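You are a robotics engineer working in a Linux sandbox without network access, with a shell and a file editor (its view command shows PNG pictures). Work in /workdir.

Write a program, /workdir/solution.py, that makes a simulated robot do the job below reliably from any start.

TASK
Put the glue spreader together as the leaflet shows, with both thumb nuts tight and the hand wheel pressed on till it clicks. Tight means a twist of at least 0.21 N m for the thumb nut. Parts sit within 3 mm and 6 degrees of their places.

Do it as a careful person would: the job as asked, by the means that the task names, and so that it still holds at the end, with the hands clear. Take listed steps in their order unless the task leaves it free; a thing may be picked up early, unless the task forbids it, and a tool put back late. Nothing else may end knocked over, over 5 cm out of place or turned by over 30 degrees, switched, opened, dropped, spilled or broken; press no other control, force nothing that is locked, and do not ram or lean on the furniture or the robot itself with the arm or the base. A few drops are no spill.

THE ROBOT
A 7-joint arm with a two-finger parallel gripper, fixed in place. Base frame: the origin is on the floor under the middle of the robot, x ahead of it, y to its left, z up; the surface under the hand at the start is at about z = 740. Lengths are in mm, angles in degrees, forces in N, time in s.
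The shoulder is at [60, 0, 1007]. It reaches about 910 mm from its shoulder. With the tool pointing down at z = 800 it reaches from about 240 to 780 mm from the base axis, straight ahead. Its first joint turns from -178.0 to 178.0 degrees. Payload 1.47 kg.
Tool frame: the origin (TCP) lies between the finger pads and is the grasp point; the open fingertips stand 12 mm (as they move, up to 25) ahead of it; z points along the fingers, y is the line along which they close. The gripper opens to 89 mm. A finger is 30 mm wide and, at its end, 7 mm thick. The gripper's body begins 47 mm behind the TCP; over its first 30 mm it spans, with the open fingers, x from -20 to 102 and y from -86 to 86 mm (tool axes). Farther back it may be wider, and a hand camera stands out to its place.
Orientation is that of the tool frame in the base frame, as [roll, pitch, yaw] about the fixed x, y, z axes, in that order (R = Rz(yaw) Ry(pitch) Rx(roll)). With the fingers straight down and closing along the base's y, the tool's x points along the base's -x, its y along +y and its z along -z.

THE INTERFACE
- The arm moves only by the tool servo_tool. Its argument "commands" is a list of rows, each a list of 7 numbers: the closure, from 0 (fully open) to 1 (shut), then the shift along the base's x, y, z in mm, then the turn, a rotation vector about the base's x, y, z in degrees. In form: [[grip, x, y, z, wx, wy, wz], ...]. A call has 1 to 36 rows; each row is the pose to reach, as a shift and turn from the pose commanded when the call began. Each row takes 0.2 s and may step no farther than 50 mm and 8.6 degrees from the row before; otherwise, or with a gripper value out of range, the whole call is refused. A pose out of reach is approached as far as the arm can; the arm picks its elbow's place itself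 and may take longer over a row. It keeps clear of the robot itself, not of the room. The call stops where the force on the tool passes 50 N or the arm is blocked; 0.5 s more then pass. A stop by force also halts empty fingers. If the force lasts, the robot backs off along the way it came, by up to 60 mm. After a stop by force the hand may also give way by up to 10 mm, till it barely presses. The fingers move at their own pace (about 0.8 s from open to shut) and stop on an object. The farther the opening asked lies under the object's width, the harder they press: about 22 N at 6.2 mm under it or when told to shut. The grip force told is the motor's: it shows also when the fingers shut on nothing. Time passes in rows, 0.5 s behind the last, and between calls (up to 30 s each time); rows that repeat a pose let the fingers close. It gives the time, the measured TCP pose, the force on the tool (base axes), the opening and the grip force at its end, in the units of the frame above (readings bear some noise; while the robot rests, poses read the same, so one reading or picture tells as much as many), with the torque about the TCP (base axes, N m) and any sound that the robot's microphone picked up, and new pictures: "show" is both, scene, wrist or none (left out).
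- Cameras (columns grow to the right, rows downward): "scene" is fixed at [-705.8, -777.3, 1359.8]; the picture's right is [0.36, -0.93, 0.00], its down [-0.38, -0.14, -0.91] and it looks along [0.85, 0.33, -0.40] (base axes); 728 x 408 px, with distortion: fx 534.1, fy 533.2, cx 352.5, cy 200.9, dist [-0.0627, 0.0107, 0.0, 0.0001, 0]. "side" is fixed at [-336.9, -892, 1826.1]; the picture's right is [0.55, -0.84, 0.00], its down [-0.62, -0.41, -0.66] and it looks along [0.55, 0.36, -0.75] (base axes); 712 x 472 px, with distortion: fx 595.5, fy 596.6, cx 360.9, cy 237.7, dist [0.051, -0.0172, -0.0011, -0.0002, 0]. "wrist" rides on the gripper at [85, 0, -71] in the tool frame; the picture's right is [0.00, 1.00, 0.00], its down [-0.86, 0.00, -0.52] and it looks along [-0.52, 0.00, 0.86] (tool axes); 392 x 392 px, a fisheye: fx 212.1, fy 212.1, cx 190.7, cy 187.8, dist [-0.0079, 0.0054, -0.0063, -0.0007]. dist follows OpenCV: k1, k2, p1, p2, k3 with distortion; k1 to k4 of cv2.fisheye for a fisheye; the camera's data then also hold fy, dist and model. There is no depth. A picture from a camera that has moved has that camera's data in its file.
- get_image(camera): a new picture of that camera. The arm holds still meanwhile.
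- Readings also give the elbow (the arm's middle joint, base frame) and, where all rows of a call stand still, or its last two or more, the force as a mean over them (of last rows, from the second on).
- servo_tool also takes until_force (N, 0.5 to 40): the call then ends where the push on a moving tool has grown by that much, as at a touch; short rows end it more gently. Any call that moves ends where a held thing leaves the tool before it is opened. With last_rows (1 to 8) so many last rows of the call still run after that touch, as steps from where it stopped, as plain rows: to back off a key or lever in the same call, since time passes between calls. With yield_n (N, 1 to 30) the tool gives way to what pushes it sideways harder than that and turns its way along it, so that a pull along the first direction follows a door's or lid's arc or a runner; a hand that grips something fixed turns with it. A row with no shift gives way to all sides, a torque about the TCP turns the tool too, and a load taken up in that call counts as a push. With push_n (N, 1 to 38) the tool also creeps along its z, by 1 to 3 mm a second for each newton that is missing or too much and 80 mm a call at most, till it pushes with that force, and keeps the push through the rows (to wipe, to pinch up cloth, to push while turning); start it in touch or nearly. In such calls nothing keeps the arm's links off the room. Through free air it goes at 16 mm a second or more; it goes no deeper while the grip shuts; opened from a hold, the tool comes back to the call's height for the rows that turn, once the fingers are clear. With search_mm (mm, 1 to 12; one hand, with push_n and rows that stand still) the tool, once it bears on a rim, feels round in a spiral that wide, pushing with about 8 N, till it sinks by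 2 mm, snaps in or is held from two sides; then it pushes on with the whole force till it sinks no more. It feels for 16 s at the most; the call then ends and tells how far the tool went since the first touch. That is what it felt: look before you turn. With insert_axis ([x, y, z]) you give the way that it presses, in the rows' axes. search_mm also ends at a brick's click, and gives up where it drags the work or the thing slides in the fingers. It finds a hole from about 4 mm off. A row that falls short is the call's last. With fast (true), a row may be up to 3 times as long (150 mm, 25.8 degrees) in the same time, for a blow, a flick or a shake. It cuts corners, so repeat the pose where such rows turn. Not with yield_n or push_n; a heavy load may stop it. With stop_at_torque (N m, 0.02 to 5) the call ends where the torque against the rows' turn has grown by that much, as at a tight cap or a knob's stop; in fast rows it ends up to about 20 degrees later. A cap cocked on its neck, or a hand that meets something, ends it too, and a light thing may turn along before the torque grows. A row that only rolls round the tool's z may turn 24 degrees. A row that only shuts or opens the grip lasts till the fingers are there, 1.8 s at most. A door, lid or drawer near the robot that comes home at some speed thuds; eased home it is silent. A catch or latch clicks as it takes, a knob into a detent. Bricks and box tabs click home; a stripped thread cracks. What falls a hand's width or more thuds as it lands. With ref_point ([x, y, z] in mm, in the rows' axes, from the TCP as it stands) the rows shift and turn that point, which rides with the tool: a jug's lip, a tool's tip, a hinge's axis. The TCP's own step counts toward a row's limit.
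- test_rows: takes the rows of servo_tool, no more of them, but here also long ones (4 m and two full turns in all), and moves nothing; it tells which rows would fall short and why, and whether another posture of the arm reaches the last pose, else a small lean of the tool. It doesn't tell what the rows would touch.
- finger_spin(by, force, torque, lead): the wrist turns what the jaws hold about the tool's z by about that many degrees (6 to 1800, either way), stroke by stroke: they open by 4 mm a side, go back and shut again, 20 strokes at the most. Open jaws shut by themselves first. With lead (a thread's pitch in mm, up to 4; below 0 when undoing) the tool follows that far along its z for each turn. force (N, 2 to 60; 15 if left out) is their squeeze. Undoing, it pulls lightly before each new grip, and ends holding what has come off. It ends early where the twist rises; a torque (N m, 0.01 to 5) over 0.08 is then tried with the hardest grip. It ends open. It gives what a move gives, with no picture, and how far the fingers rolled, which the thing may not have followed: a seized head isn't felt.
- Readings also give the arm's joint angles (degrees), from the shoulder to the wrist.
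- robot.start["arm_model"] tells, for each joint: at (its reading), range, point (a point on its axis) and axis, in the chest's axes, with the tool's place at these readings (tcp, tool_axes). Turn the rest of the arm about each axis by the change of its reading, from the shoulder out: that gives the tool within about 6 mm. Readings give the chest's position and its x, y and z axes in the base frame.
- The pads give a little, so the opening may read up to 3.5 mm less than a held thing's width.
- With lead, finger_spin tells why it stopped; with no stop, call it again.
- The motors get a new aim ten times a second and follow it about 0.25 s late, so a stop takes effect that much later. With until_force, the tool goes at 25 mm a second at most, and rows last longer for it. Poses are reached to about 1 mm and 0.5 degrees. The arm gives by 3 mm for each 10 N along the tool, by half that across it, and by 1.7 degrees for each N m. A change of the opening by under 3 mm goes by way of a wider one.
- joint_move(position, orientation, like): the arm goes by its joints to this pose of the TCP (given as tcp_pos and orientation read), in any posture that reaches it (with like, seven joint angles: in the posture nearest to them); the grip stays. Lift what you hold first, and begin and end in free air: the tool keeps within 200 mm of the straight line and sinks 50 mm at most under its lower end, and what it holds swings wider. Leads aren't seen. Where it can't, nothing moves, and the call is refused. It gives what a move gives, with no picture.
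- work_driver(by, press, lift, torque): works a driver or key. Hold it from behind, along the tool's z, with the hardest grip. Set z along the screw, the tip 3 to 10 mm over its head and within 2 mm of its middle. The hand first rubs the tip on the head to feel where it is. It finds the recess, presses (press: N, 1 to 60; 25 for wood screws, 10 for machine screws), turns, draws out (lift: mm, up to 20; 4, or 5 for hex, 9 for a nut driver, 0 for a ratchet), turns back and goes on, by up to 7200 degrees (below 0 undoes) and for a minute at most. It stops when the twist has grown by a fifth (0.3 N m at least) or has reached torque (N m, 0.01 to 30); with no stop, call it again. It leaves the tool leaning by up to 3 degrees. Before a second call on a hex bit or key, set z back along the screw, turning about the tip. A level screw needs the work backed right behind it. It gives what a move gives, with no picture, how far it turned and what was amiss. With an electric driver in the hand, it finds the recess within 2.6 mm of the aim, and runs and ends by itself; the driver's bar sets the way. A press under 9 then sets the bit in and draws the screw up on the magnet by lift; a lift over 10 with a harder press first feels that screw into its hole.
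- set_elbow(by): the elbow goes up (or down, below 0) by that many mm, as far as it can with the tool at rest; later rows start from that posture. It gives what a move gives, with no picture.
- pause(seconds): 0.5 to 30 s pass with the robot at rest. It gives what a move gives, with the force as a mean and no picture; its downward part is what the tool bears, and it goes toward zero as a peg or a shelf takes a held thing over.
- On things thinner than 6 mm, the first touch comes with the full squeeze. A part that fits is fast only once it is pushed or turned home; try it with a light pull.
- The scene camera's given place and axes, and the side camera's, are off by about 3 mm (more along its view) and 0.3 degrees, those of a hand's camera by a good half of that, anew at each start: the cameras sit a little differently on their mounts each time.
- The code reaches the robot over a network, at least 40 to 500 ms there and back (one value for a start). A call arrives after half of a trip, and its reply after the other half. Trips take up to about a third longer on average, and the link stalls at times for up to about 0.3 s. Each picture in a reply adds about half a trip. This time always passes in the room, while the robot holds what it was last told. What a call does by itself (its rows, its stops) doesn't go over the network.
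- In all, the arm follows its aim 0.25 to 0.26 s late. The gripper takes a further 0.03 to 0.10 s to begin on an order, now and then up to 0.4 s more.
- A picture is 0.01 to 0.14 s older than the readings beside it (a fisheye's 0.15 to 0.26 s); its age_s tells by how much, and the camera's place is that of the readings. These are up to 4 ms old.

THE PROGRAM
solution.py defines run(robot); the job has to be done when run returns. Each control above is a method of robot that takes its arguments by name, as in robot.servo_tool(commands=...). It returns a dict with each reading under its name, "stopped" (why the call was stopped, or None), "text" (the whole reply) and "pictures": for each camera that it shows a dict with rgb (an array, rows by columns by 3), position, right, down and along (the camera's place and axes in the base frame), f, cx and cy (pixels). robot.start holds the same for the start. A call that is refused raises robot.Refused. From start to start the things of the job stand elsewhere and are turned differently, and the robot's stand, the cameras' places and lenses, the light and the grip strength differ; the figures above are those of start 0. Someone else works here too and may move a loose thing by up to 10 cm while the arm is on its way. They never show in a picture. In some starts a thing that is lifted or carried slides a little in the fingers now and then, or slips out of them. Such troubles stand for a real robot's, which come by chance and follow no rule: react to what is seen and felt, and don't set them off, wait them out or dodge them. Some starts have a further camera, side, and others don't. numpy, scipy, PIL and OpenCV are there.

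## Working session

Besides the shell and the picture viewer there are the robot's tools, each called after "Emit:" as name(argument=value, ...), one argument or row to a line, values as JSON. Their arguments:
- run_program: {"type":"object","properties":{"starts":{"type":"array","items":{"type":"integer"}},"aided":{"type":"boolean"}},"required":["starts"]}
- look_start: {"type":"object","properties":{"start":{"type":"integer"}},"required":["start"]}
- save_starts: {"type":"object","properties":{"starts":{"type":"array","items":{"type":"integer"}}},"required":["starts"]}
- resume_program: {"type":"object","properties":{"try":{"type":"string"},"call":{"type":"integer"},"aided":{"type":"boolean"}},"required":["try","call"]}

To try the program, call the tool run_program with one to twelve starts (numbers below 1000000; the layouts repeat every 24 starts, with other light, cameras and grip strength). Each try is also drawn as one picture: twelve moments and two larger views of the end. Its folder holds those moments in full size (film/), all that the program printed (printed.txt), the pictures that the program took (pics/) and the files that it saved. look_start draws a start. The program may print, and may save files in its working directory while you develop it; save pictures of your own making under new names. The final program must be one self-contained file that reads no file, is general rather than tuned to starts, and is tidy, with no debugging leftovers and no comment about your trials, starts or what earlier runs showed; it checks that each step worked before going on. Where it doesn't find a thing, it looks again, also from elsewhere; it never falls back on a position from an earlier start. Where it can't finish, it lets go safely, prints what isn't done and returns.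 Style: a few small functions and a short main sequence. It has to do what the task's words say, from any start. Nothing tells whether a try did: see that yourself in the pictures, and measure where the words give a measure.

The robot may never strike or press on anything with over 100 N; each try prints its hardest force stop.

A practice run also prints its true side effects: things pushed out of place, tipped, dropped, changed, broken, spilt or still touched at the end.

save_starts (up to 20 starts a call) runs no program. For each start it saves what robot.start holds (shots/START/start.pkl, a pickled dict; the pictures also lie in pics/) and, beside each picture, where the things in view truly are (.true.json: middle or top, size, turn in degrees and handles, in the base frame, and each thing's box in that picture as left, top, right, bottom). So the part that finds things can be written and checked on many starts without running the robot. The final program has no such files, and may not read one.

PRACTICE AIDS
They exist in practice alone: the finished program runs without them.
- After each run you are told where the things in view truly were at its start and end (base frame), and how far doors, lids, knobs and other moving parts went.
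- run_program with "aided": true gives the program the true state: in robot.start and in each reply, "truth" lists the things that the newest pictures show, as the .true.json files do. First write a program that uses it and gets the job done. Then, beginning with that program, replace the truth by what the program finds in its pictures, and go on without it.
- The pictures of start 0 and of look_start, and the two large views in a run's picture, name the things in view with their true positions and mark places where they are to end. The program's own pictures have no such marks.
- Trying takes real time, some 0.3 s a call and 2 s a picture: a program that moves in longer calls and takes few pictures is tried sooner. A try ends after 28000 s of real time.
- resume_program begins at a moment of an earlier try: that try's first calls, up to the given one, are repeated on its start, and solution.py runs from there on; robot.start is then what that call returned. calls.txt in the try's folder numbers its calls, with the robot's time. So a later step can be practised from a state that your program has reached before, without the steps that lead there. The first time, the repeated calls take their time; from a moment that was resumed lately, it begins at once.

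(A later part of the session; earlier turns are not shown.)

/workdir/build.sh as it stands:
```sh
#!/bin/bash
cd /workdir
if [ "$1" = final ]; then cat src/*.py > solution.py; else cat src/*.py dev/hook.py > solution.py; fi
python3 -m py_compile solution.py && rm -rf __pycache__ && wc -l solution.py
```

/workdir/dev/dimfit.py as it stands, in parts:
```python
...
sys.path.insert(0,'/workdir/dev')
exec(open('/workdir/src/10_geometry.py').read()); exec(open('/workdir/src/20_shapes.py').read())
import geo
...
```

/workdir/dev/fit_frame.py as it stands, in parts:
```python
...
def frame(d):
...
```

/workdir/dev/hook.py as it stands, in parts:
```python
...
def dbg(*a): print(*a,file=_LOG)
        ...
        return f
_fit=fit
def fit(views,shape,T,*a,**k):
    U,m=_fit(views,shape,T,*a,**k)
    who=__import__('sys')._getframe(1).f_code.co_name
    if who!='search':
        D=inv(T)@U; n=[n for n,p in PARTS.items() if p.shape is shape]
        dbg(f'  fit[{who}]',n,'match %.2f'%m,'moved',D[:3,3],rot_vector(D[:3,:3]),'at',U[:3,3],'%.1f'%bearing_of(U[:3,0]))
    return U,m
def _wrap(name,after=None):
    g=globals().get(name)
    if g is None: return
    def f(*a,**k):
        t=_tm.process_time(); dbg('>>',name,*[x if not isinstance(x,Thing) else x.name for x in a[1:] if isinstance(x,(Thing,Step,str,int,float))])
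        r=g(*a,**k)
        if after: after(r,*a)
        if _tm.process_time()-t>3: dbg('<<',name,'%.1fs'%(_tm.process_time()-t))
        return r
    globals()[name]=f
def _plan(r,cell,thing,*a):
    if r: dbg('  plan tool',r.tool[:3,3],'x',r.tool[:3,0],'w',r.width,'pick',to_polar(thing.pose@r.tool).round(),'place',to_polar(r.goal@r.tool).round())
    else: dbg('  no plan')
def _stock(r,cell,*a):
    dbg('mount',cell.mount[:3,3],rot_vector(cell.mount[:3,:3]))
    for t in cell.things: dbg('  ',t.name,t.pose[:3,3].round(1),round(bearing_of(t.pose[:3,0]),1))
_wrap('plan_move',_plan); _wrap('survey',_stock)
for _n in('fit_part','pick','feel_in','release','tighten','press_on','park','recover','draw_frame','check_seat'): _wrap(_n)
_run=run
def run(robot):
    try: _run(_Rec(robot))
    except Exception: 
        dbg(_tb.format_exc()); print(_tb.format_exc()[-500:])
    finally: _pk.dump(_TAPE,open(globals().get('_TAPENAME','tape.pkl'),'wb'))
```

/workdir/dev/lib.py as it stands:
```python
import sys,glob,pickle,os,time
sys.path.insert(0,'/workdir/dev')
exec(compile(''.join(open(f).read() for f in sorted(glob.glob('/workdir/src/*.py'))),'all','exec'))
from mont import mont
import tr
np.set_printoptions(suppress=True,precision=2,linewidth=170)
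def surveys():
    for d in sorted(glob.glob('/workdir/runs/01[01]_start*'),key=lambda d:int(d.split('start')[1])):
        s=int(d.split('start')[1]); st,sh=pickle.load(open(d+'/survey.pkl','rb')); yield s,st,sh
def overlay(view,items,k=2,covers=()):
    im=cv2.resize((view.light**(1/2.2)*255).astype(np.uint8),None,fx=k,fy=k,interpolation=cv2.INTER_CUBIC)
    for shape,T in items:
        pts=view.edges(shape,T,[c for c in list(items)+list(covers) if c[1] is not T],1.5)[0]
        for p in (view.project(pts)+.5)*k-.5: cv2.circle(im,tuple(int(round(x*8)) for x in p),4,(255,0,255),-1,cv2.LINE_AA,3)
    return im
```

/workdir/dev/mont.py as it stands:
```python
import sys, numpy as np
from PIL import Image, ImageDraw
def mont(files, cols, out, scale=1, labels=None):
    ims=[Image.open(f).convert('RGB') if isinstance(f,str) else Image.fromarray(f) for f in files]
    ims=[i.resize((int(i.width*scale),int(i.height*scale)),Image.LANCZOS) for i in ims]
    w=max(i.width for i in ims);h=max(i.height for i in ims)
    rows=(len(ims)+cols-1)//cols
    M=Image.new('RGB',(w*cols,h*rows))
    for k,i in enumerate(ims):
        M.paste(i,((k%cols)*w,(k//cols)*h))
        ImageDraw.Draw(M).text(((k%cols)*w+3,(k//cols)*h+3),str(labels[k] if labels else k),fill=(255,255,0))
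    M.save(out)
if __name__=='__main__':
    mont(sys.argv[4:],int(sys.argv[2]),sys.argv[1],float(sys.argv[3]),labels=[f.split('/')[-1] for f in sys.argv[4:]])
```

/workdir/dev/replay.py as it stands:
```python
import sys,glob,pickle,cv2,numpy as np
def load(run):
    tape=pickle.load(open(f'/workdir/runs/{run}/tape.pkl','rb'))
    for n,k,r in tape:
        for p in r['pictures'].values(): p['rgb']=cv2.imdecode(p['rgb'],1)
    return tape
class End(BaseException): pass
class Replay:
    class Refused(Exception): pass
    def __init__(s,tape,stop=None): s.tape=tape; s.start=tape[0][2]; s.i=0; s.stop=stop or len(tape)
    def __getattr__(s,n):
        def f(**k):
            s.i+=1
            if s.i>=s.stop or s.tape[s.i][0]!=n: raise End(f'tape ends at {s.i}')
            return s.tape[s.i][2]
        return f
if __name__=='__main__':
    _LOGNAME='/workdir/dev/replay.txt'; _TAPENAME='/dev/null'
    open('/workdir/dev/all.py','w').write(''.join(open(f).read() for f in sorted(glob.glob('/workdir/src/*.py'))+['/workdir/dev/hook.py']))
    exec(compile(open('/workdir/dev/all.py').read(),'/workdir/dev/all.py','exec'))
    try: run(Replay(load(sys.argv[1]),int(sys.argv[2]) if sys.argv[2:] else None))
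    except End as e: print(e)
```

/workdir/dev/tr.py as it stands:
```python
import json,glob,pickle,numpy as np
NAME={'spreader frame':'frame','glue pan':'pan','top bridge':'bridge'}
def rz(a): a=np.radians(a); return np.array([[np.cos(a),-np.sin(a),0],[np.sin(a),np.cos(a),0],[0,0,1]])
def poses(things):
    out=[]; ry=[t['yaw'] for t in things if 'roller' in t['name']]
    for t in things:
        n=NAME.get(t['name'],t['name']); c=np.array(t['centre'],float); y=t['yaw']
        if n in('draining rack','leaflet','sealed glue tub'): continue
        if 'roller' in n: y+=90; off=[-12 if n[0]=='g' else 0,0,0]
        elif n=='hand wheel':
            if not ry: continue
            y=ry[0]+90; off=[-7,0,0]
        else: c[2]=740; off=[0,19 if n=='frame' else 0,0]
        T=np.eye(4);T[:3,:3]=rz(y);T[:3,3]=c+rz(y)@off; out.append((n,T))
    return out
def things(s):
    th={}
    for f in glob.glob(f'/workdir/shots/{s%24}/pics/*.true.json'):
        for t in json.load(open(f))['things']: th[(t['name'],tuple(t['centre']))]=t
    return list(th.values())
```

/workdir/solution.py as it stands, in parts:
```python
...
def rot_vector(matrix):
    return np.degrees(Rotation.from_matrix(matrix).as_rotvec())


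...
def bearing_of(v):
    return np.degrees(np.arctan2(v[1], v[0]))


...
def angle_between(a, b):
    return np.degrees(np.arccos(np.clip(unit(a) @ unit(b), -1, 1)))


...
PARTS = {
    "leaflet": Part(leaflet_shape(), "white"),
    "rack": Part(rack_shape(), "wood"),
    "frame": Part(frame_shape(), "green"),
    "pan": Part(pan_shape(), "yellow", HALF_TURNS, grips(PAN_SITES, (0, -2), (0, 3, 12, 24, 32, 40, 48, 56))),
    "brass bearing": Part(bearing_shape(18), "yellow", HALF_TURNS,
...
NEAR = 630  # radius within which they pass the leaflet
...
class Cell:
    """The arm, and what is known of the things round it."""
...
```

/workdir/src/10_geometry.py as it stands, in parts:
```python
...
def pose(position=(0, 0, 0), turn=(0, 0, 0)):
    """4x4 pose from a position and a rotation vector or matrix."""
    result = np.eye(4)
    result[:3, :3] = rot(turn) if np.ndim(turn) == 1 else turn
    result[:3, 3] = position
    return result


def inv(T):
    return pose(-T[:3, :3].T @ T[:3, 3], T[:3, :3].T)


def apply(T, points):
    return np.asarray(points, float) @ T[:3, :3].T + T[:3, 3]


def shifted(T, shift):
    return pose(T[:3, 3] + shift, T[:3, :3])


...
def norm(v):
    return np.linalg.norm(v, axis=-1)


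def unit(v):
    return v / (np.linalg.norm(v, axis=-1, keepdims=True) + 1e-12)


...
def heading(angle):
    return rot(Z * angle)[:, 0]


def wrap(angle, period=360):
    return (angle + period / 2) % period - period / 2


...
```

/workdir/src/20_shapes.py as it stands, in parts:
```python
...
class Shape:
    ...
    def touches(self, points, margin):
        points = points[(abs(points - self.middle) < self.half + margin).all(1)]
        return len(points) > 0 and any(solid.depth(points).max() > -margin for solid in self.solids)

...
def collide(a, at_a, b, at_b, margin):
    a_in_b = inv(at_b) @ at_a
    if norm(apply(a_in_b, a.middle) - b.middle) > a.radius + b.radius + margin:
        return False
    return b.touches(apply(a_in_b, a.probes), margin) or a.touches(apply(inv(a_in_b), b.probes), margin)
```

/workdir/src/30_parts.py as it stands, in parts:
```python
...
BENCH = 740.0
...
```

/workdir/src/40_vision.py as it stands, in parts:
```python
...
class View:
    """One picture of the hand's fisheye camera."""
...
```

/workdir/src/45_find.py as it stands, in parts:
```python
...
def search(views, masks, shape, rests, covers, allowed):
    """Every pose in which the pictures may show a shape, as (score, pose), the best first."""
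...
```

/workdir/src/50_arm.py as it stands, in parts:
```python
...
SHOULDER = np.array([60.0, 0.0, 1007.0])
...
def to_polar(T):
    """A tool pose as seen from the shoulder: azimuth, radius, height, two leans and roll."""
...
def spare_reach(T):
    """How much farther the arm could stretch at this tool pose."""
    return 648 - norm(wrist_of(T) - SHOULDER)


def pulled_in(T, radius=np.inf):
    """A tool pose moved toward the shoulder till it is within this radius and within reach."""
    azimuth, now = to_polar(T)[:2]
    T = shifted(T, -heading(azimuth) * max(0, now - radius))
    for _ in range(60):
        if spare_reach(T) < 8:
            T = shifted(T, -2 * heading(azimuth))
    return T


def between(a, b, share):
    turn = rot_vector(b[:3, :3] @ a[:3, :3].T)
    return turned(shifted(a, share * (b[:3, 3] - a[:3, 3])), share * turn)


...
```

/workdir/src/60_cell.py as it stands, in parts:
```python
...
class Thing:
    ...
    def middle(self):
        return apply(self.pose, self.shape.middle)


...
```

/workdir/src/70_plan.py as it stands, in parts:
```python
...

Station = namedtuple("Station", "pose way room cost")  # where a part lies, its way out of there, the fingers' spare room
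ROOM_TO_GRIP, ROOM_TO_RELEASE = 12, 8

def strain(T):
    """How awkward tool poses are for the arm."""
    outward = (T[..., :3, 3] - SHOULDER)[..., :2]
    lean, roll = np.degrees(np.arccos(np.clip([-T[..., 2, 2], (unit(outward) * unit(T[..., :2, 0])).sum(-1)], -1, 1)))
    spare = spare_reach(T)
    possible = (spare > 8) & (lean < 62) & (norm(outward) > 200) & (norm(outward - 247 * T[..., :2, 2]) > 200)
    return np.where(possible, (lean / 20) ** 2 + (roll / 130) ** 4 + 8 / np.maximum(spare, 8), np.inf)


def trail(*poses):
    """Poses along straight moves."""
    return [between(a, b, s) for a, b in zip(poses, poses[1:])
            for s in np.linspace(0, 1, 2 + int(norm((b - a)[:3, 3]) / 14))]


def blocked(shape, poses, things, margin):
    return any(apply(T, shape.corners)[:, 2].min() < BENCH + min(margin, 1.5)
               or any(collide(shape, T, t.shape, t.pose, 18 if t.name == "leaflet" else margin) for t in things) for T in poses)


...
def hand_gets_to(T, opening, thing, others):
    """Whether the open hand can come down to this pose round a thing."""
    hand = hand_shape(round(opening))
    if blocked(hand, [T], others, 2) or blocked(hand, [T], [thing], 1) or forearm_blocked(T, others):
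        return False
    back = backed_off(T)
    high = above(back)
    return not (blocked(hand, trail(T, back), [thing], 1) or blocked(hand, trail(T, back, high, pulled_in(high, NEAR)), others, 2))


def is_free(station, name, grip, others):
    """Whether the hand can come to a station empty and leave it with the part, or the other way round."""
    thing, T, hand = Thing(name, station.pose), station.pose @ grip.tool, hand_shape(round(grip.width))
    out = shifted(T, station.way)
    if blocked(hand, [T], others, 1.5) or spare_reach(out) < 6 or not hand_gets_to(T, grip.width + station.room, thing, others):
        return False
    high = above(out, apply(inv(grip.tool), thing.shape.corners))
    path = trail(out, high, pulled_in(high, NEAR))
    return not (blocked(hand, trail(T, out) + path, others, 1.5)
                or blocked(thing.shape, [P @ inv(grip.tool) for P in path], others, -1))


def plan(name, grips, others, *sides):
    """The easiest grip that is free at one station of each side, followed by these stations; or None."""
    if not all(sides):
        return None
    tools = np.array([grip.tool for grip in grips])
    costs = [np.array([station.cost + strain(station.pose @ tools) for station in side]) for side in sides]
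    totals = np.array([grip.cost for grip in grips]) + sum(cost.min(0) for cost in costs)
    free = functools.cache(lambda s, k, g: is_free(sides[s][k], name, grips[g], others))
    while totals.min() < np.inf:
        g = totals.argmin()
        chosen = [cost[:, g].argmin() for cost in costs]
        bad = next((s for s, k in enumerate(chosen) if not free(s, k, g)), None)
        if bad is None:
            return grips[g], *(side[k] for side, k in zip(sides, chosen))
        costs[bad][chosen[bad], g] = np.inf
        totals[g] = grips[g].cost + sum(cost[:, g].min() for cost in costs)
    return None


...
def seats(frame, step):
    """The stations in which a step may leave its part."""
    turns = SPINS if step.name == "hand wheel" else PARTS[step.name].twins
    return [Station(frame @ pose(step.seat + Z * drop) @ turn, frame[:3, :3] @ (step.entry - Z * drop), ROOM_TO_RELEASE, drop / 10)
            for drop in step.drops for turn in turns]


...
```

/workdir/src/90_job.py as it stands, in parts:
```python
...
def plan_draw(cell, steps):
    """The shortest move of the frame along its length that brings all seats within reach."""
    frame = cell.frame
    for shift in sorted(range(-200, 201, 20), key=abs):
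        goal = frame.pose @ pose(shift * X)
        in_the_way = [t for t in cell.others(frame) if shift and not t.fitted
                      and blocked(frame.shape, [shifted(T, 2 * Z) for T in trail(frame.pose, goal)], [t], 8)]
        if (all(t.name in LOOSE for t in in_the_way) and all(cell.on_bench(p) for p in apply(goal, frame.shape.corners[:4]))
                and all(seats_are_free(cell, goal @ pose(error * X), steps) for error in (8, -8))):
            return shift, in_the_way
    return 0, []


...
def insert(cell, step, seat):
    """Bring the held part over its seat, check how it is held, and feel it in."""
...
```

```bash
cd /workdir && export OMP_NUM_THREADS=1 OPENBLAS_NUM_THREADS=1; python3 - <<'E'
def sub(p,*pairs):
    s=open(p).read()
    for a,b in pairs:
        assert a in s,(p,a); s=s.replace(a,b)
    open(p,'w').write(s)
sub('src/20_shapes.py',('''        points = points[(abs(points - self.middle) < self.half + margin).all(1)]
''','''        for axis in range(3):
            points = points[abs(points[..., axis] - self.middle[axis]) < self.half[axis] + margin]
'''),('''    a_in_b = inv(at_b) @ at_a
    if norm(apply(a_in_b, a.middle) - b.middle) > a.radius + b.radius + margin:
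        return False
    return b.touches(apply(a_in_b, a.probes), margin) or a.touches(apply(inv(a_in_b), b.probes), margin)
''','''    """Whether two shapes come within a margin of each other; the first may have many poses."""
    a_in_b = inv(at_b) @ np.reshape(at_a, (-1, 4, 4))
    a_in_b = a_in_b[norm(a_in_b[:, :3] @ [*a.middle, 1] - b.middle) < a.radius + b.radius + margin]
    turns, shifts = a_in_b[:, :3, :3], a_in_b[:, None, :3, 3]
    return len(a_in_b) > 0 and (a.touches((b.probes - shifts) @ turns, margin)
                                or b.touches(a.probes @ turns.transpose(0, 2, 1) + shifts, margin))
'''))
sub('src/50_arm.py',('''    T = shifted(T, -heading(azimuth) * max(0, now - radius))
    for _ in range(60):
        if spare_reach(T) < 8:
            T = shifted(T, -2 * heading(azimuth))
    return T
''','''    T = shifted(T, -heading(azimuth) * max(0, now - radius))
    for _ in range(6):
        T = shifted(T, -heading(azimuth) * max(0, 8 - spare_reach(T)))
    return T
'''),("    azimuth, now = to_polar(T)[:2]\n    T = shifted(T, -heading(azimuth) * max(0, now - radius))\n    for _ in range(6):\n        T = shifted(T, -heading(azimuth) * max(0, 8 - spare_reach(T)))",
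"    outward = (T[:3, 3] - SHOULDER) * (1, 1, 0)\n    T = shifted(T, -unit(outward) * max(0, norm(outward) - radius))\n    for _ in range(5):\n        T = shifted(T, -unit(outward) * max(0, 8 - spare_reach(T)))"))
sub('src/70_plan.py',('''    """Poses along straight moves."""
    return [between(a, b, s) for a, b in zip(poses, poses[1:])
            for s in np.linspace(0, 1, 2 + int(norm((b - a)[:3, 3]) / 14))]
''','''    """Poses along straight moves without a turn."""
    return np.concatenate([np.linspace(a, b, 2 + int(norm((b - a)[:3, 3]) / 14)) for a, b in zip(poses, poses[1:])])
'''),('''    return any(apply(T, shape.corners)[:, 2].min() < BENCH + min(margin, 1.5)
               or any(collide(shape, T, t.shape, t.pose, 18 if t.name == "leaflet" else margin) for t in things) for T in poses)
''','''    poses = np.reshape(poses, (-1, 4, 4))
    return ((shape.corners @ poses[:, 2, :3].T + poses[:, 2, 3]).min() < BENCH + min(margin, 1.5)
            or any(collide(shape, poses, t.shape, t.pose, 18 if t.name == "leaflet" else margin) for t in things))
'''),("blocked(hand, [T], others, 2) or blocked(hand, [T], [thing], 1)","blocked(hand, T, others, 2) or blocked(hand, T, [thing], 1)"),
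("blocked(hand, [T], others, 1.5)","blocked(hand, T, others, 1.5)"),
('''    path = trail(out, high, pulled_in(high, NEAR))
    return not (blocked(hand, trail(T, out) + path, others, 1.5)
                or blocked(thing.shape, [P @ inv(grip.tool) for P in path], others, -1))''','''    onward = out, high, pulled_in(high, NEAR)
    return not (blocked(hand, trail(T, *onward), others, 1.5) or blocked(thing.shape, trail(*onward) @ inv(grip.tool), others, -1))'''),
('''Station = namedtuple("Station", "pose way room cost")  # where a part lies, its way out of there, the fingers' spare room''',
'''# pose: where a part lies; way: its way out of there; room: how much wider the fingers open; lean: the most the tool may
Station = namedtuple("Station", "pose way room cost lean", defaults=[62])'''),
("def strain(T):","def strain(T, most_lean=62):"),("(lean < 62)","(lean < most_lean)"),("strain(station.pose @ tools)","strain(station.pose @ tools, station.lean)"),
('''    return [Station(frame @ pose(step.seat + Z * drop) @ turn, frame[:3, :3] @ (step.entry - Z * drop), ROOM_TO_RELEASE, drop / 10)
''','''    return [Station(frame @ pose(step.seat + Z * drop) @ turn, frame[:3, :3] @ (step.entry - Z * drop), ROOM_TO_RELEASE, drop / 10, 34)
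'''))
sub('src/90_job.py',("[shifted(T, 2 * Z) for T in trail(frame.pose, goal)]","pose(2 * Z) @ trail(frame.pose, goal)"))
E
(timeout 500 python3 dev/lay.py 0 1 2 3 4 5 6 7 8 9 10 11 > /tmp/a.txt 2>&1 &  timeout 500 python3 dev/lay.py 12 13 14 15 16 17 18 19 20 21 22 23 > /tmp/b.txt 2>&1; wait); cat /tmp/a.txt /tmp/b.txt
```

```text
0 L [566, 563] 7+3s
1 L [659, 479] DRAW -60 brid:15/15 c3 hand:45/16 c2 41+8s
2 L [488, 649] hand:33/17 c1 6+5s
3 - [649, 627] brid:22/22 c3 6+3s
4 L [254, 434] brid:22/22 c4 hand:15/33 c1 24+9s
5 - [383, 376] brid:15/15 c3 6+3s
6 L [592, 417] 6+6s
7 - [439, 298] park(bras r834 lean37 c3>r469 t0) brid:15/15 c3 7+5s
8 L [713, 536] DRAW -100 36+5s
9 - [512, 511] 6+2s
10 - [350, 473] brid:15/15 c3 6+3s
11 L [418, 494] park(pan r784 lean22 c3>r457 t0) 7+5s
12 L [600, 524] park(bras r840 lean52 c2>r530 t0) brid:30/30 c1 6+4s
13 - [547, 663] bras:30/30 c1 brid:15/15 c9 5+4s
14 - [468, 464] park(tall r766 lean15 c1>r467 t0) 8+4s
15 L [577, 598] 10+4s
16 L [519, 697] DRAW 20 hand:45/16 c2 9+11s
17 - [518, 464] park(pan r756 lean22 c2>r471 t0) 6+4s
18 - [379, 386] 6+3s
19 L [422, 601] 5+4s
20 - [322, 502] 7+2s
21 L [536, 714] DRAW 40 park(hand r829 lean36 c1>r498 t0) 7+6s
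22 L [583, 573] brid:7/7 c8 8+3s
23 - [575, 603] brid:22/22 c4 12+5s
```

```bash
cd /workdir && python3 - <<'E'
s=open('dev/hook.py').read()
a=s.index('_fit=fit'); b=s.index('_run=run')
s=s[:a]+'''_fit=fit
def _who(n=2):
    f=__import__('sys')._getframe(n)
    return f.f_code.co_name
def fit(views,shape,T,*a,**k):
    U,m=_fit(views,shape,T,*a,**k)
    who=_who()
    if who not in('search','measure_held','refit'):
        D=inv(T)@U; n=[n for n,p in PARTS.items() if p.shape is shape]
        dbg(f'  fit[{who}]',n,'match %.2f'%m,'moved',D[:3,3],rot_vector(D[:3,:3]),'at',U[:3,3],'%.1f'%bearing_of(U[:3,0]))
    elif who=='measure_held': _HELD.append(m)
    return U,m
_HELD=[]
_refit=Cell.refit
def _rf(cell,thing,views):
    sc,U=_refit(cell,thing,views); D=inv(thing.pose)@U
    dbg(f'  refit {thing.name} score {sc:.2f} moved',D[:3,3],'%.1f'%rot_vector(D[:3,:3])[2],'at',U[:3,3]); return sc,U
Cell.refit=_rf
_mh=measure_held
def measure_held(cell,view):
    old=cell.grip.tool; _HELD.clear()
    try: _mh(cell,view)
    finally:
        D=inv(cell.grip.tool)@old; P=inv(cell.grip.tool)[:3,3]-inv(old)[:3,3]
        dbg('  held',cell.held.name,'match0 %.2f best %.2f(%d)'%(_HELD[0],max(_HELD),np.argmax(_HELD)),'shift',P,'turn',rot_vector(D[:3,:3]))
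def _wrap(name,after=None):
    g=globals().get(name)
    if g is None: return
    def f(*a,**k):
        t=_tm.process_time(); dbg('>>',name,*[x.name if isinstance(x,(Thing,Step)) else x for x in a[1:] if isinstance(x,(Thing,Step,str,int,float))])
        try: r=g(*a,**k)
        except Trouble as e:
            if not hasattr(e,'seen'): e.seen=1; dbg('!! TROUBLE',e)
            raise
        if after: after(r,*a)
        if _tm.process_time()-t>8: dbg('<<',name,'%.1fs'%(_tm.process_time()-t))
        return r
    globals()[name]=f
_plan=plan
def plan(name,grips,others,*sides):
    r=_plan(name,grips,others,*sides)
    if _who() not in('<genexpr>','insert'):
        if r: dbg('  plan[%s] tool'%_who(),r[0].tool[:3,3],'z',r[0].tool[:3,2],'w',r[0].width,'c%.1f'%r[0].cost,*[to_polar(s.pose@r[0].tool).round() for s in r[1:]])
        else: dbg('  no plan[%s]'%_who())
    return r
def _stock(r,cell,*a):
    dbg('  mount',cell.mount[:3,3],rot_vector(cell.mount[:3,:3]))
    for t in cell.things: dbg('  ',t.name,'FITTED'*t.fitted,t.middle.round(1),round(bearing_of(t.pose[:3,0]),1),'tilt %.0f'%angle_between(Z,t.pose[:3,2]))
_wrap('survey',_stock); _wrap('inspect',lambda r,*a: dbg('  inspected %.2f'%r[0],r[1][:3,3],'tilt %.0f'%angle_between(Z,r[1][:3,2])))
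for _n in('do_step','pick','feel_in','release','tighten','press_on','park','get_clear','draw_frame','set_down','insert','find_astray','make_room','seen_in_place'): _wrap(_n)
'''+s[b:]
s=s.replace("    finally: _pk.dump","    finally: _pk.dump")
open('dev/hook.py','w').write(s)
E
./build.sh && python3 -c "
import sys; sys.argv=['x']
exec(open('/workdir/solution.py').read().replace(\"'log.txt'\",\"'/dev/null'\"))"
```

```text
1410 solution.py
```

Emit:
run_program(
  starts=[24],
  aided=true,
)

```text
start 24: the program ran to its end; ended at 1286 s after 410 calls; force stops 0; side effects: none; picture: runs/016_start24/film.png
truly, at the start (base frame, mm): spreader frame middle [432.0, -389.0, 819.0], turned -135.0 degrees; glue pan middle [537.0, -576.0, 756.0], turned 172.0 degrees; brass bearing middle [710.0, -234.0, 749.0], turned -27.0 degrees; tall bearing middle [645.0, -53.0, 765.0], turned -22.0 degrees; brass bearing middle [463.0, -65.0, 749.0], turned 110.0 degrees; tall bearing middle [388.0, -239.0, 765.0], turned 58.0 degrees; grooved roller middle [148.0, -550.0, 779.0], turned 148.0 degrees; rubber roller middle [223.0, -583.0, 779.0], turned 148.0 degrees; top bridge middle [576.0, -286.0, 755.0], turned 143.0 degrees; thumb nut middle [612.0, -185.0, 748.0], turned 114.0 degrees; thumb nut middle [776.0, -55.0, 748.0], turned -146.0 degrees; hand wheel middle [294.0, -627.0, 787.0], turned 75.0 degrees; draining rack middle [226.0, -585.0, 771.0], turned -122.0 degrees
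truly, at the end (base frame, mm): spreader frame middle [432.0, -389.0, 819.0], turned -135.0 degrees; glue pan middle [446.0, -402.0, 769.0], turned 45.0 degrees; brass bearing middle [509.0, -339.0, 789.0], turned -135.0 degrees; tall bearing middle [510.0, -339.0, 823.0], turned -135.0 degrees; brass bearing middle [382.0, -466.0, 789.0], turned 45.0 degrees; tall bearing middle [382.0, -467.0, 823.0], turned 45.0 degrees; grooved roller middle [438.0, -410.0, 798.0], turned 135.0 degrees; rubber roller middle [446.0, -403.0, 848.0], turned 135.0 degrees; top bridge middle [447.0, -403.0, 870.0], turned 45.0 degrees; thumb nut middle [400.0, -484.0, 894.0], turned 49.0 degrees; thumb nut middle [492.0, -322.0, 894.0], turned 132.0 degrees; hand wheel middle [355.0, -493.0, 798.0], turned 135.0 degrees; draining rack middle [226.0, -585.0, 771.0], turned -122.0 degrees
The glue spreader is put together.
```

```bash
cd /workdir && grep -v "^   #" runs/016_start24/log.txt | grep -v ">> \(release\|pick\|insert\)" | cut -c1-150 | sed -n '1,200p' | grep -v "refit.*score 0.[3-9]" ; grep -A22 ">> press_on" runs/016_start24/log.txt | cut -c1-150
```

```text
>> get_clear
>> survey
  fit[locate_frame] ['frame'] match 0.36 moved [ 2.51 -1.82 -0.  ] [-0.    0.   -1.55] at [ 445.67 -402.93  740.  ] -136.3
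  fit[locate_frame] ['frame'] match 0.13 moved [0.6  1.17 0.  ] [ 0.  -0.   0.7] at [ 421.35 -374.41  740.  ] 45.9
  mount [ 2.4  -0.17 -3.57] [-0.43  0.03  0.15]
   frame  [ 432.2 -389.5  818.5] -134.9 tilt 0
   leaflet  [ 775.  -618.2  877.5] -130.3 tilt 0
   rack  [ 226.4 -585.3  770.9] -122.1 tilt 0
   rubber roller  [ 223.  -583.2  778.9] -122.1 tilt 0
   grooved roller  [ 148.4 -550.7  778.9] -122.2 tilt 0
   hand wheel  [ 294.3 -627.7  786.9] -122.0 tilt 0
   pan  [ 537.5 -575.8  756. ] 172.3 tilt 0
   bridge  [ 576.2 -286.   755. ] 143.3 tilt 0
   tall bearing  [645.3 -53.  765. ] 156.6 tilt 0
   tall bearing  [ 388.5 -238.6  765. ] 57.0 tilt 0
   brass bearing  [462.3 -65.6 749. ] 108.8 tilt 0
   brass bearing  [ 708.7 -233.7  749. ] 152.8 tilt 0
   thumb nut  [ 611.9 -184.7  748.5] 11.5 tilt 0
   thumb nut  [776.3 -55.5 748.5] 27.9 tilt 0
<< survey 21.6s
>> make_room
<< make_room 10.0s
>> do_step pan
  plan[fetch] tool [ 38.   -28.    48.42] z [ 0.  0. -1.] w 2 c2.3 [ -51.  701.  788.   -0.   -0. -137.] [-42. 586. 800.   0.  -0.  88.]
  held pan match0 0.44 best 0.47(5) shift [-0.68  0.07  2.34] turn [ 0.02 -0.32 -0.15]
  plan[fetch] tool [ 38.32 -28.02  50.98] z [ 0.01 -0.   -1.  ] w 2 c2.3 [-42. 586. 803.   0.   0.  87.]
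  held pan match0 0.53 best 0.53(5) shift [ 0.42 -0.27  0.59] turn [-0.07  0.18  0.09]
  fit[insert] ['frame'] match 0.39 moved [ 0.72  0.33 -0.  ] [0.   0.   0.06] at [ 445.33 -403.62  740.  ] -134.9
>> feel_in 2.5 5
  fit[check_seat] ['pan'] match 0.70 moved [-0.73  0.99 -0.66] [-0.48 -0.16 -0.2 ] at [ 444.39 -402.7   751.34] 44.9
>> do_step brass bearing
  plan[fetch] tool [ 0.    5.17 30.3 ] z [ 0.   -0.26 -0.97] w 21.2 c0.0 [-10. 403. 770.   7.  13.  28.] [-56. 562. 842.   3.  15.  11.]
  held brass bearing match0 0.56 best 0.57(5) shift [-0.23  0.28  1.09] turn [ 0.03  2.22 -0.03]
  plan[fetch] tool [ 0.29  4.   31.59] z [-0.   -0.22 -0.98] w 21.2 c0.0 [-55. 563. 844.   2.  13.  10.]
  held brass bearing match0 0.61 best 0.61(2) shift [-1.2  -0.1   0.73] turn [-0.   -2.26 -0.05]
  fit[insert] ['frame'] match 0.61 moved [-0.27  0.13 -0.  ] [ 0.   -0.   -0.07] at [ 445.89 -402.78  740.  ] -135.0
>> feel_in 2.5 5
  held brass bearing match0 0.60 best 0.60(0) shift [-0.22 -0.01  0.31] turn [ 0.01  0.08 -0.02]
  fit[insert] ['frame'] match 0.61 moved [-0.35 -0.49 -0.  ] [-0.   -0.   -0.17] at [ 445.51 -402.29  740.  ] -135.1
>> feel_in 2.5 12
  fit[check_seat] ['brass bearing'] match 0.67 moved [ 1.03  0.38 -0.3 ] [-0.1  -0.38  0.3 ] at [ 382.28 -465.81  779.7 ] 45.4
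>> do_step brass bearing
  plan[fetch] tool [ 0.    2.61 30.81] z [ 0.   -0.13 -0.99] w 21.2 c0.0 [-20. 690. 771.  -7.  -1.  82.] [-37. 565. 843.   1.  -7.  -8.]
  held brass bearing match0 0.73 best 0.74(2) shift [-1.59 -0.28  1.5 ] turn [-0.03 -0.69  0.01]
  plan[fetch] tool [ 0.3   4.   32.13] z [-0.   -0.12 -0.99] w 21.2 c0.0 [-37. 567. 844.   1.  -7.  -8.]
  held brass bearing match0 0.64 best 0.64(0) shift [-0.31  0.62  0.84] turn [ 0.06 -0.16  0.11]
  fit[insert] ['frame'] match 0.55 moved [ 0.37 -0.42  0.  ] [-0.    0.    0.28] at [ 445.05 -402.84  740.  ] -134.7
>> feel_in 2.5 5
  held brass bearing match0 0.68 best 0.68(2) shift [0.32 0.02 0.02] turn [ 0.03  0.01 -0.06]
  fit[insert] ['frame'] match 0.57 moved [ 0.36 -0.23  0.  ] [-0.    0.    0.19] at [ 445.19 -402.98  740.  ] -134.7
>> feel_in 2.5 12
  held brass bearing match0 0.66 best 0.66(2) shift [-0.01 -0.5   0.15] turn [-0.    0.04 -0.11]
  fit[insert] ['frame'] match 0.56 moved [ 0.17 -0.11 -0.  ] [0.   0.   0.08] at [ 445.41 -402.92  740.  ] -134.9
>> feel_in 2.5 20
  fit[check_seat] ['brass bearing'] match 0.67 moved [ 0.08 -0.39 -0.56] [ 0.35  0.18 -0.77] at [ 509.05 -338.74  779.44] -135.7
>> do_step grooved roller
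  plan[fetch] tool [ -1.82   0.   -13.8 ] z [0.13 0.   0.99] w 48 c0.0 [-80. 547. 793.  -5.   6. -42.] [-46. 558. 812.  -7.   0. -89.]
  held grooved roller match0 0.62 best 0.63(2) shift [0.09 0.47 0.11] turn [-0.   -0.1   0.05]
  plan[fetch] tool [ -1.95  -0.47 -13.89] z [ 0.13 -0.    0.99] w 48 c0.0 [-46. 558. 812.  -8.   0. -89.]
  held grooved roller match0 0.64 best 0.64(0) shift [ 0.89 -0.54  0.27] turn [ 0.   -1.01 -0.04]
  fit[insert] ['frame'] match 0.63 moved [-0.04 -0.43  0.  ] [0.   0.   0.11] at [ 445.33 -402.55  740.  ] -134.8
>> feel_in 2.5 5
  fit[check_seat] ['grooved roller'] match 0.67 moved [-0.76  0.12  0.62] [-0.35 -1.02 -0.03] at [ 446.06 -402.26  797.38] -134.9
>> do_step tall bearing
  plan[fetch] tool [ 0.    0.   57.98] z [ 0.  0. -1.] w 21.2 c0.0 [-36. 406. 798.   0.   0.   3.] [-55. 567. 856.   0.  -0.  10.]
  held tall bearing match0 0.66 best 0.66(0) shift [-0.38  0.17  1.48] turn [ 0.05  0.59 -0.  ]
  plan[fetch] tool [-0.23  1.   59.45] z [ 0.   -0.01 -1.  ] w 21.2 c0.0 [-55. 568. 857.  -0.  -1.  10.]
  held tall bearing match0 0.66 best 0.66(0) shift [-0.66  0.59  0.41] turn [ 0.1  -0.19  0.1 ]
  fit[insert] ['frame'] match 0.57 moved [ 0.29 -0.53 -0.  ] [-0.   -0.    0.06] at [ 445.03 -402.71  740.  ] -134.9
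>> feel_in 2.5 5
  fit[check_seat] ['tall bearing'] match 0.69 moved [ 0.13  0.56 -0.26] [ 1.08 -0.21 -0.03] at [ 382.13 -467.29  797.74] -135.0
>> do_step tall bearing
  plan[fetch] tool [ 0.    0.   57.98] z [ 0.  0. -1.] w 21.2 c0.0 [ -5. 588. 798.   0.   0.  72.] [-37. 563. 856.   0.   0.  -8.]
  held tall bearing match0 0.58 best 0.58(0) shift [-0.18  0.07 -0.87] turn [-0.01  0.21 -0.02]
  plan[fetch] tool [-0.06  0.39 57.11] z [-0. -0. -1.] w 21.2 c0.0 [-37. 563. 855.   0.  -0.  -8.]
  held tall bearing match0 0.67 best 0.67(0) shift [0.12 0.26 0.32] turn [0.04 0.85 0.02]
  fit[insert] ['frame'] match 0.57 moved [ 0.42 -0.47  0.  ] [-0.    0.    0.25] at [ 444.98 -402.85  740.  ] -134.7
>> feel_in 2.5 5
  held tall bearing match0 0.66 best 0.66(0) shift [ 0.17 -0.04  0.32] turn [-0.05  0.08 -0.09]
  fit[insert] ['frame'] match 0.54 moved [ 0.42 -0.25 -0.  ] [-0.    0.    0.23] at [ 445.13 -403.01  740.  ] -134.7
>> feel_in 2.5 12
  fit[check_seat] ['tall bearing'] match 0.68 moved [ 0.23 -0.14 -1.02] [ 0.6  -0.09  0.05] at [ 509.12 -339.03  796.98] -134.9
>> do_step rubber roller
  plan[fetch] tool [ -0.     0.   -13.92] z [0. 0. 1.] w 48 c0.0 [-74. 606. 793.   0.  -0. -48.] [-46. 558. 862.   0.  -0. -89.]
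  held rubber roller match0 0.48 best 0.54(1) shift [-0.15  0.32 -0.71] turn [0.02 0.16 0.01]
  plan[fetch] tool [  0.18  -0.32 -13.2 ] z [-0.  0.  1.] w 48 c0.0 [-46. 558. 861.   0.  -0. -89.]
  held rubber roller match0 0.67 best 0.68(5) shift [ 0.23 -0.04 -0.13] turn [ 0.   -0.05 -0.05]
  fit[insert] ['frame'] match 0.63 moved [ 0.15  0.1  -0.  ] [ 0.   -0.   -0.02] at [ 445.57 -403.06  740.  ] -135.0
>> feel_in 2.5 5
  fit[check_seat] ['rubber roller'] match 0.64 moved [-0.06 -0.73 -0.46] [-0.05  0.3   0.03] at [ 446.17 -403.35  848.46] -135.0
>> do_step bridge
  plan[fetch] tool [ 0.    0.   41.94] z [ 0.  0. -1.] w 23 c0.0 [-29. 590. 782.   0.  -0.  -8.] [-46. 558. 897.   0.  -0. -89.]
  held bridge match0 0.82 best 0.82(0) shift [0.55 0.45 0.26] turn [ 0.11 -0.01  0.01]
  plan[fetch] tool [ 0.55 -0.52 42.2 ] z [-0.  0. -1.] w 23 c0.0 [-46. 558. 898.  -0.  -0. -89.]
  held bridge match0 0.71 best 0.78(5) shift [0.63 0.32 0.54] turn [ 0.01 -0.12  0.26]
  fit[insert] ['frame'] match 0.53 moved [ 1.23 -0.67 -0.  ] [ 0.   -0.   -0.28] at [ 444.26 -403.28  740.  ] -135.2
>> feel_in 2.5 5
  fit[check_seat] ['bridge'] match 0.82 moved [ 1.07 -0.64 -0.03] [ 0.04 -0.21 -0.01] at [ 446.82 -402.58  855.47] 45.1
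>> do_step thumb nut
  plan[fetch] tool [ 0.    0.   30.75] z [ 0.  0. -1.] w 28.5 c0.0 [-19. 582. 771.  -0.   0.  12.] [-55. 592. 916.   0.  -0.  10.]
  refit thumb nut score 0.20 moved [-0.66  0.04  0.  ] -2.6 at [ 611.05 -184.98  740.  ]
  held thumb nut match0 0.45 best 0.49(3) shift [1.41 0.05 0.6 ] turn [0.01 0.81 0.  ]
  plan[fetch] tool [ 0.06  0.96 31.36] z [-0.    0.01 -1.  ] w 28.5 c0.0 [-55. 591. 917.  -0.  -1.  10.]
  held thumb nut match0 0.49 best 0.50(1) shift [ 0.89 -0.05 -1.27] turn [0.03 1.03 0.01]
  fit[insert] ['frame'] match 0.54 moved [-0.2   0.21  0.  ] [-0.   -0.    0.31] at [ 445.9  -402.89  740.  ] -134.6
>> feel_in 9.5 5
>> tighten thumb nut
  fit[check_seat] ['thumb nut'] match 0.57 moved [ 0.38  0.12 -0.15] [-1.66 -0.78  0.54] at [ 399.7  -484.11  885.35] 45.6
>> do_step thumb nut
  plan[fetch] tool [ 0.    2.58 30.58] z [ 0.   -0.13 -0.99] w 28.5 c0.0 [ -4. 716. 771.   2.   7.  14.] [-37. 536. 916.  -1.   7.  -8.]
  held thumb nut match0 0.45 best 0.47(1) shift [ 1.49 -0.21 -0.53] turn [-0.02  1.98  0.  ]
  plan[fetch] tool [-0.21  2.95 29.98] z [ 0.  -0.1 -1. ] w 28.5 c0.0 [-37. 535. 915.  -1.   5.  -8.]
  held thumb nut match0 0.46 best 0.46(0) shift [ 0.14  0.29 -0.1 ] turn [ 0.03  0.39 -0.01]
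  fit[insert] ['frame'] match 0.57 moved [ 0.45 -0.02 -0.  ] [0.   0.   0.27] at [ 445.28 -403.18  740.  ] -134.7
>> feel_in 9.5 5
>> tighten thumb nut
  fit[check_seat] ['thumb nut'] match 0.50 moved [-0.34  0.15  0.01] [-0.38 -0.46  0.25] at [ 491.34 -321.43  885.51] 45.3
>> do_step hand wheel
  plan[fetch] tool [ 2.3   0.   17.46] z [-0.13  0.   -0.99] w 56 c1.0 [-69. 667. 804.   6.  -5. -53.] [-59. 571. 815.  10.   8. -75.]
  held hand wheel match0 0.46 best 0.46(0) shift [-1.14  0.22 -3.21] turn [-0.03  0.06  0.01]
  no plan[fetch]
>> set_down
  plan[set_down] tool [ 3.02  0.22 14.13] z [-0.13  0.   -0.99] w 56 c1.0 [ -9. 462. 782.  -1.  -7.   9.]
  plan[fetch] tool [ 2.3   0.   17.46] z [-0.13  0.   -0.99] w 56 c1.0 [ -9. 461. 785.  -1.  -7.   9.] [-59. 571. 815.  10.   8. -75.]
  held hand wheel match0 0.54 best 0.54(0) shift [-1.39  0.36  2.1 ] turn [0.01 0.21 0.03]
  plan[fetch] tool [ 4.02  0.36 19.34] z [-0.13 -0.   -0.99] w 56 c1.0 [-59. 572. 817.  10.   8. -75.]
  held hand wheel match0 0.46 best 0.46(0) shift [-0.28  0.    0.03] turn [ 0.02 -0.38  0.04]
  fit[insert] ['frame'] match 0.60 moved [-0.76  0.14 -0.  ] [ 0.   -0.   -0.53] at [ 446.24 -402.44  740.  ] -135.5
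>> feel_in 12 5
>> press_on
  fit[check_seat] ['hand wheel'] match 0.37 moved [-0.42 -0.35  0.3 ] [-0.26 -0.16 -0.25] at [ 359.45 -488.67  798.23] -135.2
>> get_clear
>> press_on
   #400 t=1266 servo 1r g1.00 d[0.8, 0.8, 0.0]  -> [353.9, -490.0, 817.6] F [-1.6, -1.6, -0.2] w 51.8
   #401 t=1266 servo 1r g1.00 d[1.1, 1.0, -0.1]  -> [354.3, -489.1, 817.2] F [-3.5, -2.6, -1.8] w 51.8 heard: snap
>> release
   #402 t=1268 servo 1r g0.28 d[0.0, 0.0, 0.0]  -> [354.4, -489.1, 817.3] F [-0.3, -0.2, -0.4] w 63.6 mean force: [-0.14, -0.01, -0.12]
   #403 t=1272 servo 13r g0.28 d[-10.4, 0.8, 44.0] {'until_force': 8} -> [346.7, -488.7, 860.8] F [0.0, -0.1, 0.3] w 63.6
   #404 picture
  fit[check_seat] ['hand wheel'] match 0.37 moved [-0.42 -0.35  0.3 ] [-0.26 -0.16 -0.25] at [ 359.45 -488.67  798.23] -135.2
>> get_clear
   #405 t=1273 servo 1r g0.28 d[0.0, 0.0, 0.0]  -> [346.7, -488.6, 860.5] F [0.3, 1.1, -0.2] w 63.6 mean force: [-0.02, 0.25, 0.0]
   #406 t=1276 servo 12r g0.28 d[-8.3, 0.8, 43.4] {'until_force': 12} -> [338.2, -486.0, 904.8] F [0.3, -0.3, -0.1] w 63.6
   #407 t=1280 servo 13r g0.28 d[0.8, 1.1, 49.8] {'until_force': 12} -> [338.0, -486.0, 954.1] F [-1.8, 0.6, -1.2] w 63.6
   #408 t=1284 servo 14r g0.28 d[-64.7, 112.8, 75.7]  -> [272.9, -373.9, 1029.2] F [0.7, -0.2, -0.1] w 63.6
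   #409 t=1285 servo 1r g0.00 d[0.0, 0.0, 0.0]  -> [272.8, -374.2, 1029.3] F [0.1, -0.5, 0.3] w 88.8 mean force: [-0.15, -0.27, 0.07]
   #410 t=1286 joint   -> [273.6, -373.3, 1030.2] F [0.0, 0.0, -0.3] w 88.8
```

```bash
cd /workdir && python3 - <<'E'
import sys; sys.path.insert(0,'dev')
from replay import load
t=load('016_start24')
n=0
for i,(name,k,r) in enumerate(t):
    if name=='get_image' and i>60 and n<1:
        print(i,r.keys()); n+=1
        for x in r['truth'][:3]: print(x)
E
grep -A60 "do_step brass" runs/016_start24/log.txt | sed -n '62,125p' | grep "#" | cut -c1-140 | grep -v " 1r " | head -30
```

```text
75 dict_keys(['stopped', 'text', 'taken', 'truth', 'pictures'])
{'name': 'spreader frame', 'centre': [432.0, -389.0, 819.0], 'size': [216.0, 158.0, 158.0], 'yaw': -135.0, 'tilt': 0, 'foot_top_z': [740.0, 897.0]}
{'name': 'glue pan', 'centre': [446.0, -402.0, 769.0], 'size': [126.0, 58.0, 32.0], 'yaw': 45.0, 'tilt': 0, 'foot_top_z': [753.0, 785.0]}
{'name': 'brass bearing', 'centre': [710.0, -234.0, 749.0], 'size': [21.0, 34.0, 18.0], 'yaw': -27.0, 'tilt': 0, 'foot_top_z': [740.0, 758.0]}
   #89 t=235 servo 18r g0.67 d[283.8, 250.1, -1.3]  -> [657.7, -207.2, 950.9] F [-1.5, -0.2, 0.2] w 29.8
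   #90 t=237 servo 5r g0.67 d[48.1, -16.7, 0.2]  -> [705.2, -224.9, 951.2] F [-0.4, 1.0, -0.2] w 29.8
   #91 picture
   #93 t=246 servo 31r g0.63 d[8.6, -2.9, -136.1] {'until_force': 8} -> [712.7, -226.7, 815.2] F [-0.1, -0.4, 0.3] w 33.6
   #94 picture
   #95 t=250 servo 12r g0.63 d[-2.2, -5.0, -44.6] {'until_force': 8} -> [710.9, -231.9, 770.5] F [0.2, -0.5, -1.4] w 33.6
   #97 t=254 servo 9r g1.00 d[0.5, -0.5, 25.3] {'until_force': 20} -> [711.1, -232.9, 796.0] F [-0.4, 0.9, -0.8] w 20.7
   #98 picture
   #99 t=258 servo 12r g1.00 d[-10.1, 3.1, 161.2]  -> [701.3, -228.6, 956.4] F [0.8, 0.4, -0.3] w 20.7
   #100 t=260 servo 6r g1.00 d[-48.0, 17.0, 0.2]  -> [653.8, -213.9, 957.2] F [0.1, -0.5, -0.7] w 20.7
   #101 t=265 servo 18r g1.00 d[-141.3, -129.5, -0.1]  -> [510.8, -341.3, 957.5] F [0.3, -0.3, -1.0] w 20.7
   #102 picture
   #103 t=269 servo 12r g1.00 d[0.9, 0.1, -42.3] {'until_force': 6} -> [512.9, -340.8, 915.0] F [-0.9, -0.1, -0.8] w 20.7
   #105 t=273 servo 36r g1.00 d[-0.0, -0.1, -44.6] {'until_force': 5} -> [511.8, -341.2, 906.8] F [-1.4, 0.1, 0.0] w 20.7 stopped in row 11:
   #107 t=276 servo 36r g1.00 d[-0.1, 0.0, -44.2] {'until_force': 5} -> [513.9, -342.9, 908.7] F [0.2, -0.6, 0.9] w 20.7 stopped in row 6: T
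   #109 t=279 servo 36r g1.00 d[-0.1, -0.1, -43.8] {'until_force': 5} -> [512.0, -341.4, 907.5] F [-0.4, 0.4, -0.4] w 20.7 stopped in row 8:
   #111 t=283 servo 36r g1.00 d[-0.2, -0.1, -43.8] {'until_force': 5} -> [512.4, -341.8, 907.6] F [-2.3, 2.6, 0.0] w 20.7 stopped in row 6: 
   #113 t=286 servo 36r g1.00 d[-0.0, 0.2, -44.0] {'until_force': 5} -> [513.3, -341.0, 908.3] F [-0.6, -0.3, -0.9] w 20.7 stopped in row 5:
   #115 t=289 servo 36r g1.00 d[-0.2, -0.0, -44.3] {'until_force': 5} -> [513.1, -343.8, 908.8] F [-0.3, -0.2, 0.5] w 20.7 stopped in row 8:
   #116 t=291 servo 5r g1.00 d[-0.0, -0.0, 6.1] {'until_force': 20} -> [513.9, -342.8, 913.5] F [0.2, -0.3, -1.2] w 20.7
   #117 t=293 servo 6r g1.00 d[0.6, 0.8, 43.4]  -> [514.3, -341.1, 955.4] F [0.3, 0.8, -1.1] w 20.7
   #118 picture
   #119 t=297 servo 12r g1.00 d[-1.5, 0.9, -42.5] {'until_force': 6} -> [512.1, -340.1, 913.8] F [0.1, 0.9, -0.9] w 20.7
   #121 t=301 servo 36r g1.00 d[0.0, -0.0, -44.4] {'until_force': 5} -> [511.1, -341.2, 905.8] F [-0.3, 0.5, -0.7] w 20.7 stopped in row 11:
   #123 t=304 servo 36r g1.00 d[-0.0, 0.1, -44.5] {'until_force': 5} -> [513.7, -343.4, 908.7] F [-0.7, -0.2, 0.3] w 20.7 stopped in row 5: 
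   #125 t=307 servo 36r g1.00 d[0.1, -0.1, -44.5] {'until_force': 5} -> [512.5, -340.0, 908.8] F [0.0, 0.2, -0.1] w 20.7 stopped in row 7: T
   #127 t=311 servo 36r g1.00 d[0.1, -0.0, -43.9] {'until_force': 5} -> [511.0, -341.3, 906.7] F [-0.2, 0.7, -0.3] w 20.7 stopped in row 7: 
   #129 t=314 servo 36r g1.00 d[-0.1, -0.0, -44.1] {'until_force': 5} -> [514.3, -342.0, 908.8] F [-0.4, 1.1, -0.1] w 20.7 stopped in row 6:
   #131 t=317 servo 36r g1.00 d[-0.1, -0.1, -44.5] {'until_force': 5} -> [511.3, -341.1, 906.6] F [-1.0, -0.3, -0.7] w 20.7 stopped in row 6
   #133 t=320 servo 36r g1.00 d[0.0, 0.1, -44.0] {'until_force': 5} -> [511.9, -341.1, 907.0] F [-2.4, -0.1, 1.4] w 20.7 stopped in row 5: T
```

```bash
cd /workdir && export OMP_NUM_THREADS=1 OPENBLAS_NUM_THREADS=1; cat > dev/held.py <<'E'
exec(open('/workdir/dev/lib.py').read())
import re
from replay import load
def samples(run):
    """held-part pictures with the true middle"""
    tape=load(run); log=open(f'/workdir/runs/{run}/log.txt').read()
    m=re.search(r'mount \[(.*?)\] \[(.*?)\]',log); mount=pose(np.float64(m[1].split()),np.float64(m[2].split()))
    for i,(n,k,r) in enumerate(tape):
        if n!='get_image': last=r; continue
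        if last['grip_force']<10 or last['width']<1.5 : continue
        tool=pose(last['tcp_pos'],Rotation.from_euler('xyz',last['orientation'],True).as_matrix())
        near=[t for t in r['truth'] if norm(np.array(t['centre'])-tool[:3,3])<75 and 'frame' not in t['name'] and 'rack' not in t['name']]
        if not near: continue
        t=min(near,key=lambda t:norm(np.array(t['centre'])-apply(tool,(0,0,20))))
        v=View(r['pictures']['wrist'],tool,last['width']); v.eye=v.told@mount
        yield i,t,v,mount
if __name__=='__main__':
  for run in sys.argv[1:]:
    out={}
    for i,t,v,mount in samples(run):
        name=tr.NAME.get(t['name'],t['name'])
        if name not in('brass bearing','tall bearing') or t['tilt']>2: continue
        sh=PARTS[name].shape; R=v.tool[:3,:3]
        yaw=t['yaw']+wrap(bearing_of(R[:,1])-t['yaw'],90)
        T=pose(turn=Z*yaw); T=shifted(T,np.array(t['centre'])-apply(T,sh.middle))
        U,m=fit([v],sh,T,(),np.array([3,3,.05,.05,.05,.05]),np.eye(3),(4,3,2,1.5))
        V,m2=fit([v],sh,T,(),np.array([3,3,3,.05,.05,.05]),np.eye(3),(4,3,2,1.5))
        out.setdefault(name,[]).append([*((U-T)[:3,3]@R)[:2],*((V-T)[:3,3]@R),apply(inv(v.tool),t['centre'])[1]])
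    print(run,mount[:3,3],*['%s n%d %s sd %s'%(k[:4],len(a),np.mean(a,0).round(1),np.std(a,0)[[0,4]].round(1)) for k,a in out.items()],flush=True)
E
python3 dev/held.py 014_start15 015_start24 016_start24 015_start28 015_start29 015_start33 015_start34
```

```text
014_start15 [ 0.3  -0.74  0.47] bras n6 [ 0.3  0.1 -0.9  0.1  1.3  0.1] sd [0.4 0.3] tall n6 [ 0.3 -0.  -0.4 -0.   0.7  0. ] sd [0.5 0.3]
015_start24 [ 2.16 -0.25 -3.56] bras n6 [ 0.1  0.2 -0.9  0.1  1.1  0. ] sd [0.3 0.5] tall n6 [-0.  -0.1 -0.6 -0.1  0.6  0.3] sd [0.4 0.2]
016_start24 [ 2.4  -0.17 -3.57] bras n7 [-0.2  0.2 -1.3  0.1  1.4  0. ] sd [0.3 0.2] tall n5 [-0.5  0.1 -0.7  0.1  0.3  0.3] sd [0.4 0.6]
015_start28 [-0.55 -0.31  0.87] bras n6 [ 0.4  0.  -1.1 -0.1  1.5 -0. ] sd [0.7 0.2] tall n4 [ 0.   0.1 -0.4  0.1  0.5  0.1] sd [0.3 0.5]
015_start29 [ 0.64  0.38 -4.25] bras n3 [-0.6  0.5 -1.7  0.4  1.4  0. ] sd [0.3 0.1]
015_start33 [-1.21  1.75 -1.81] bras n5 [-0.7  0.4 -1.4  0.4  0.9 -0.2] sd [0.5 0.2] tall n4 [-1.1  0.3 -1.1  0.3 -0.  -0.1] sd [0.3 0.2]
015_start34 [-0.01 -0.13  0.96]
```

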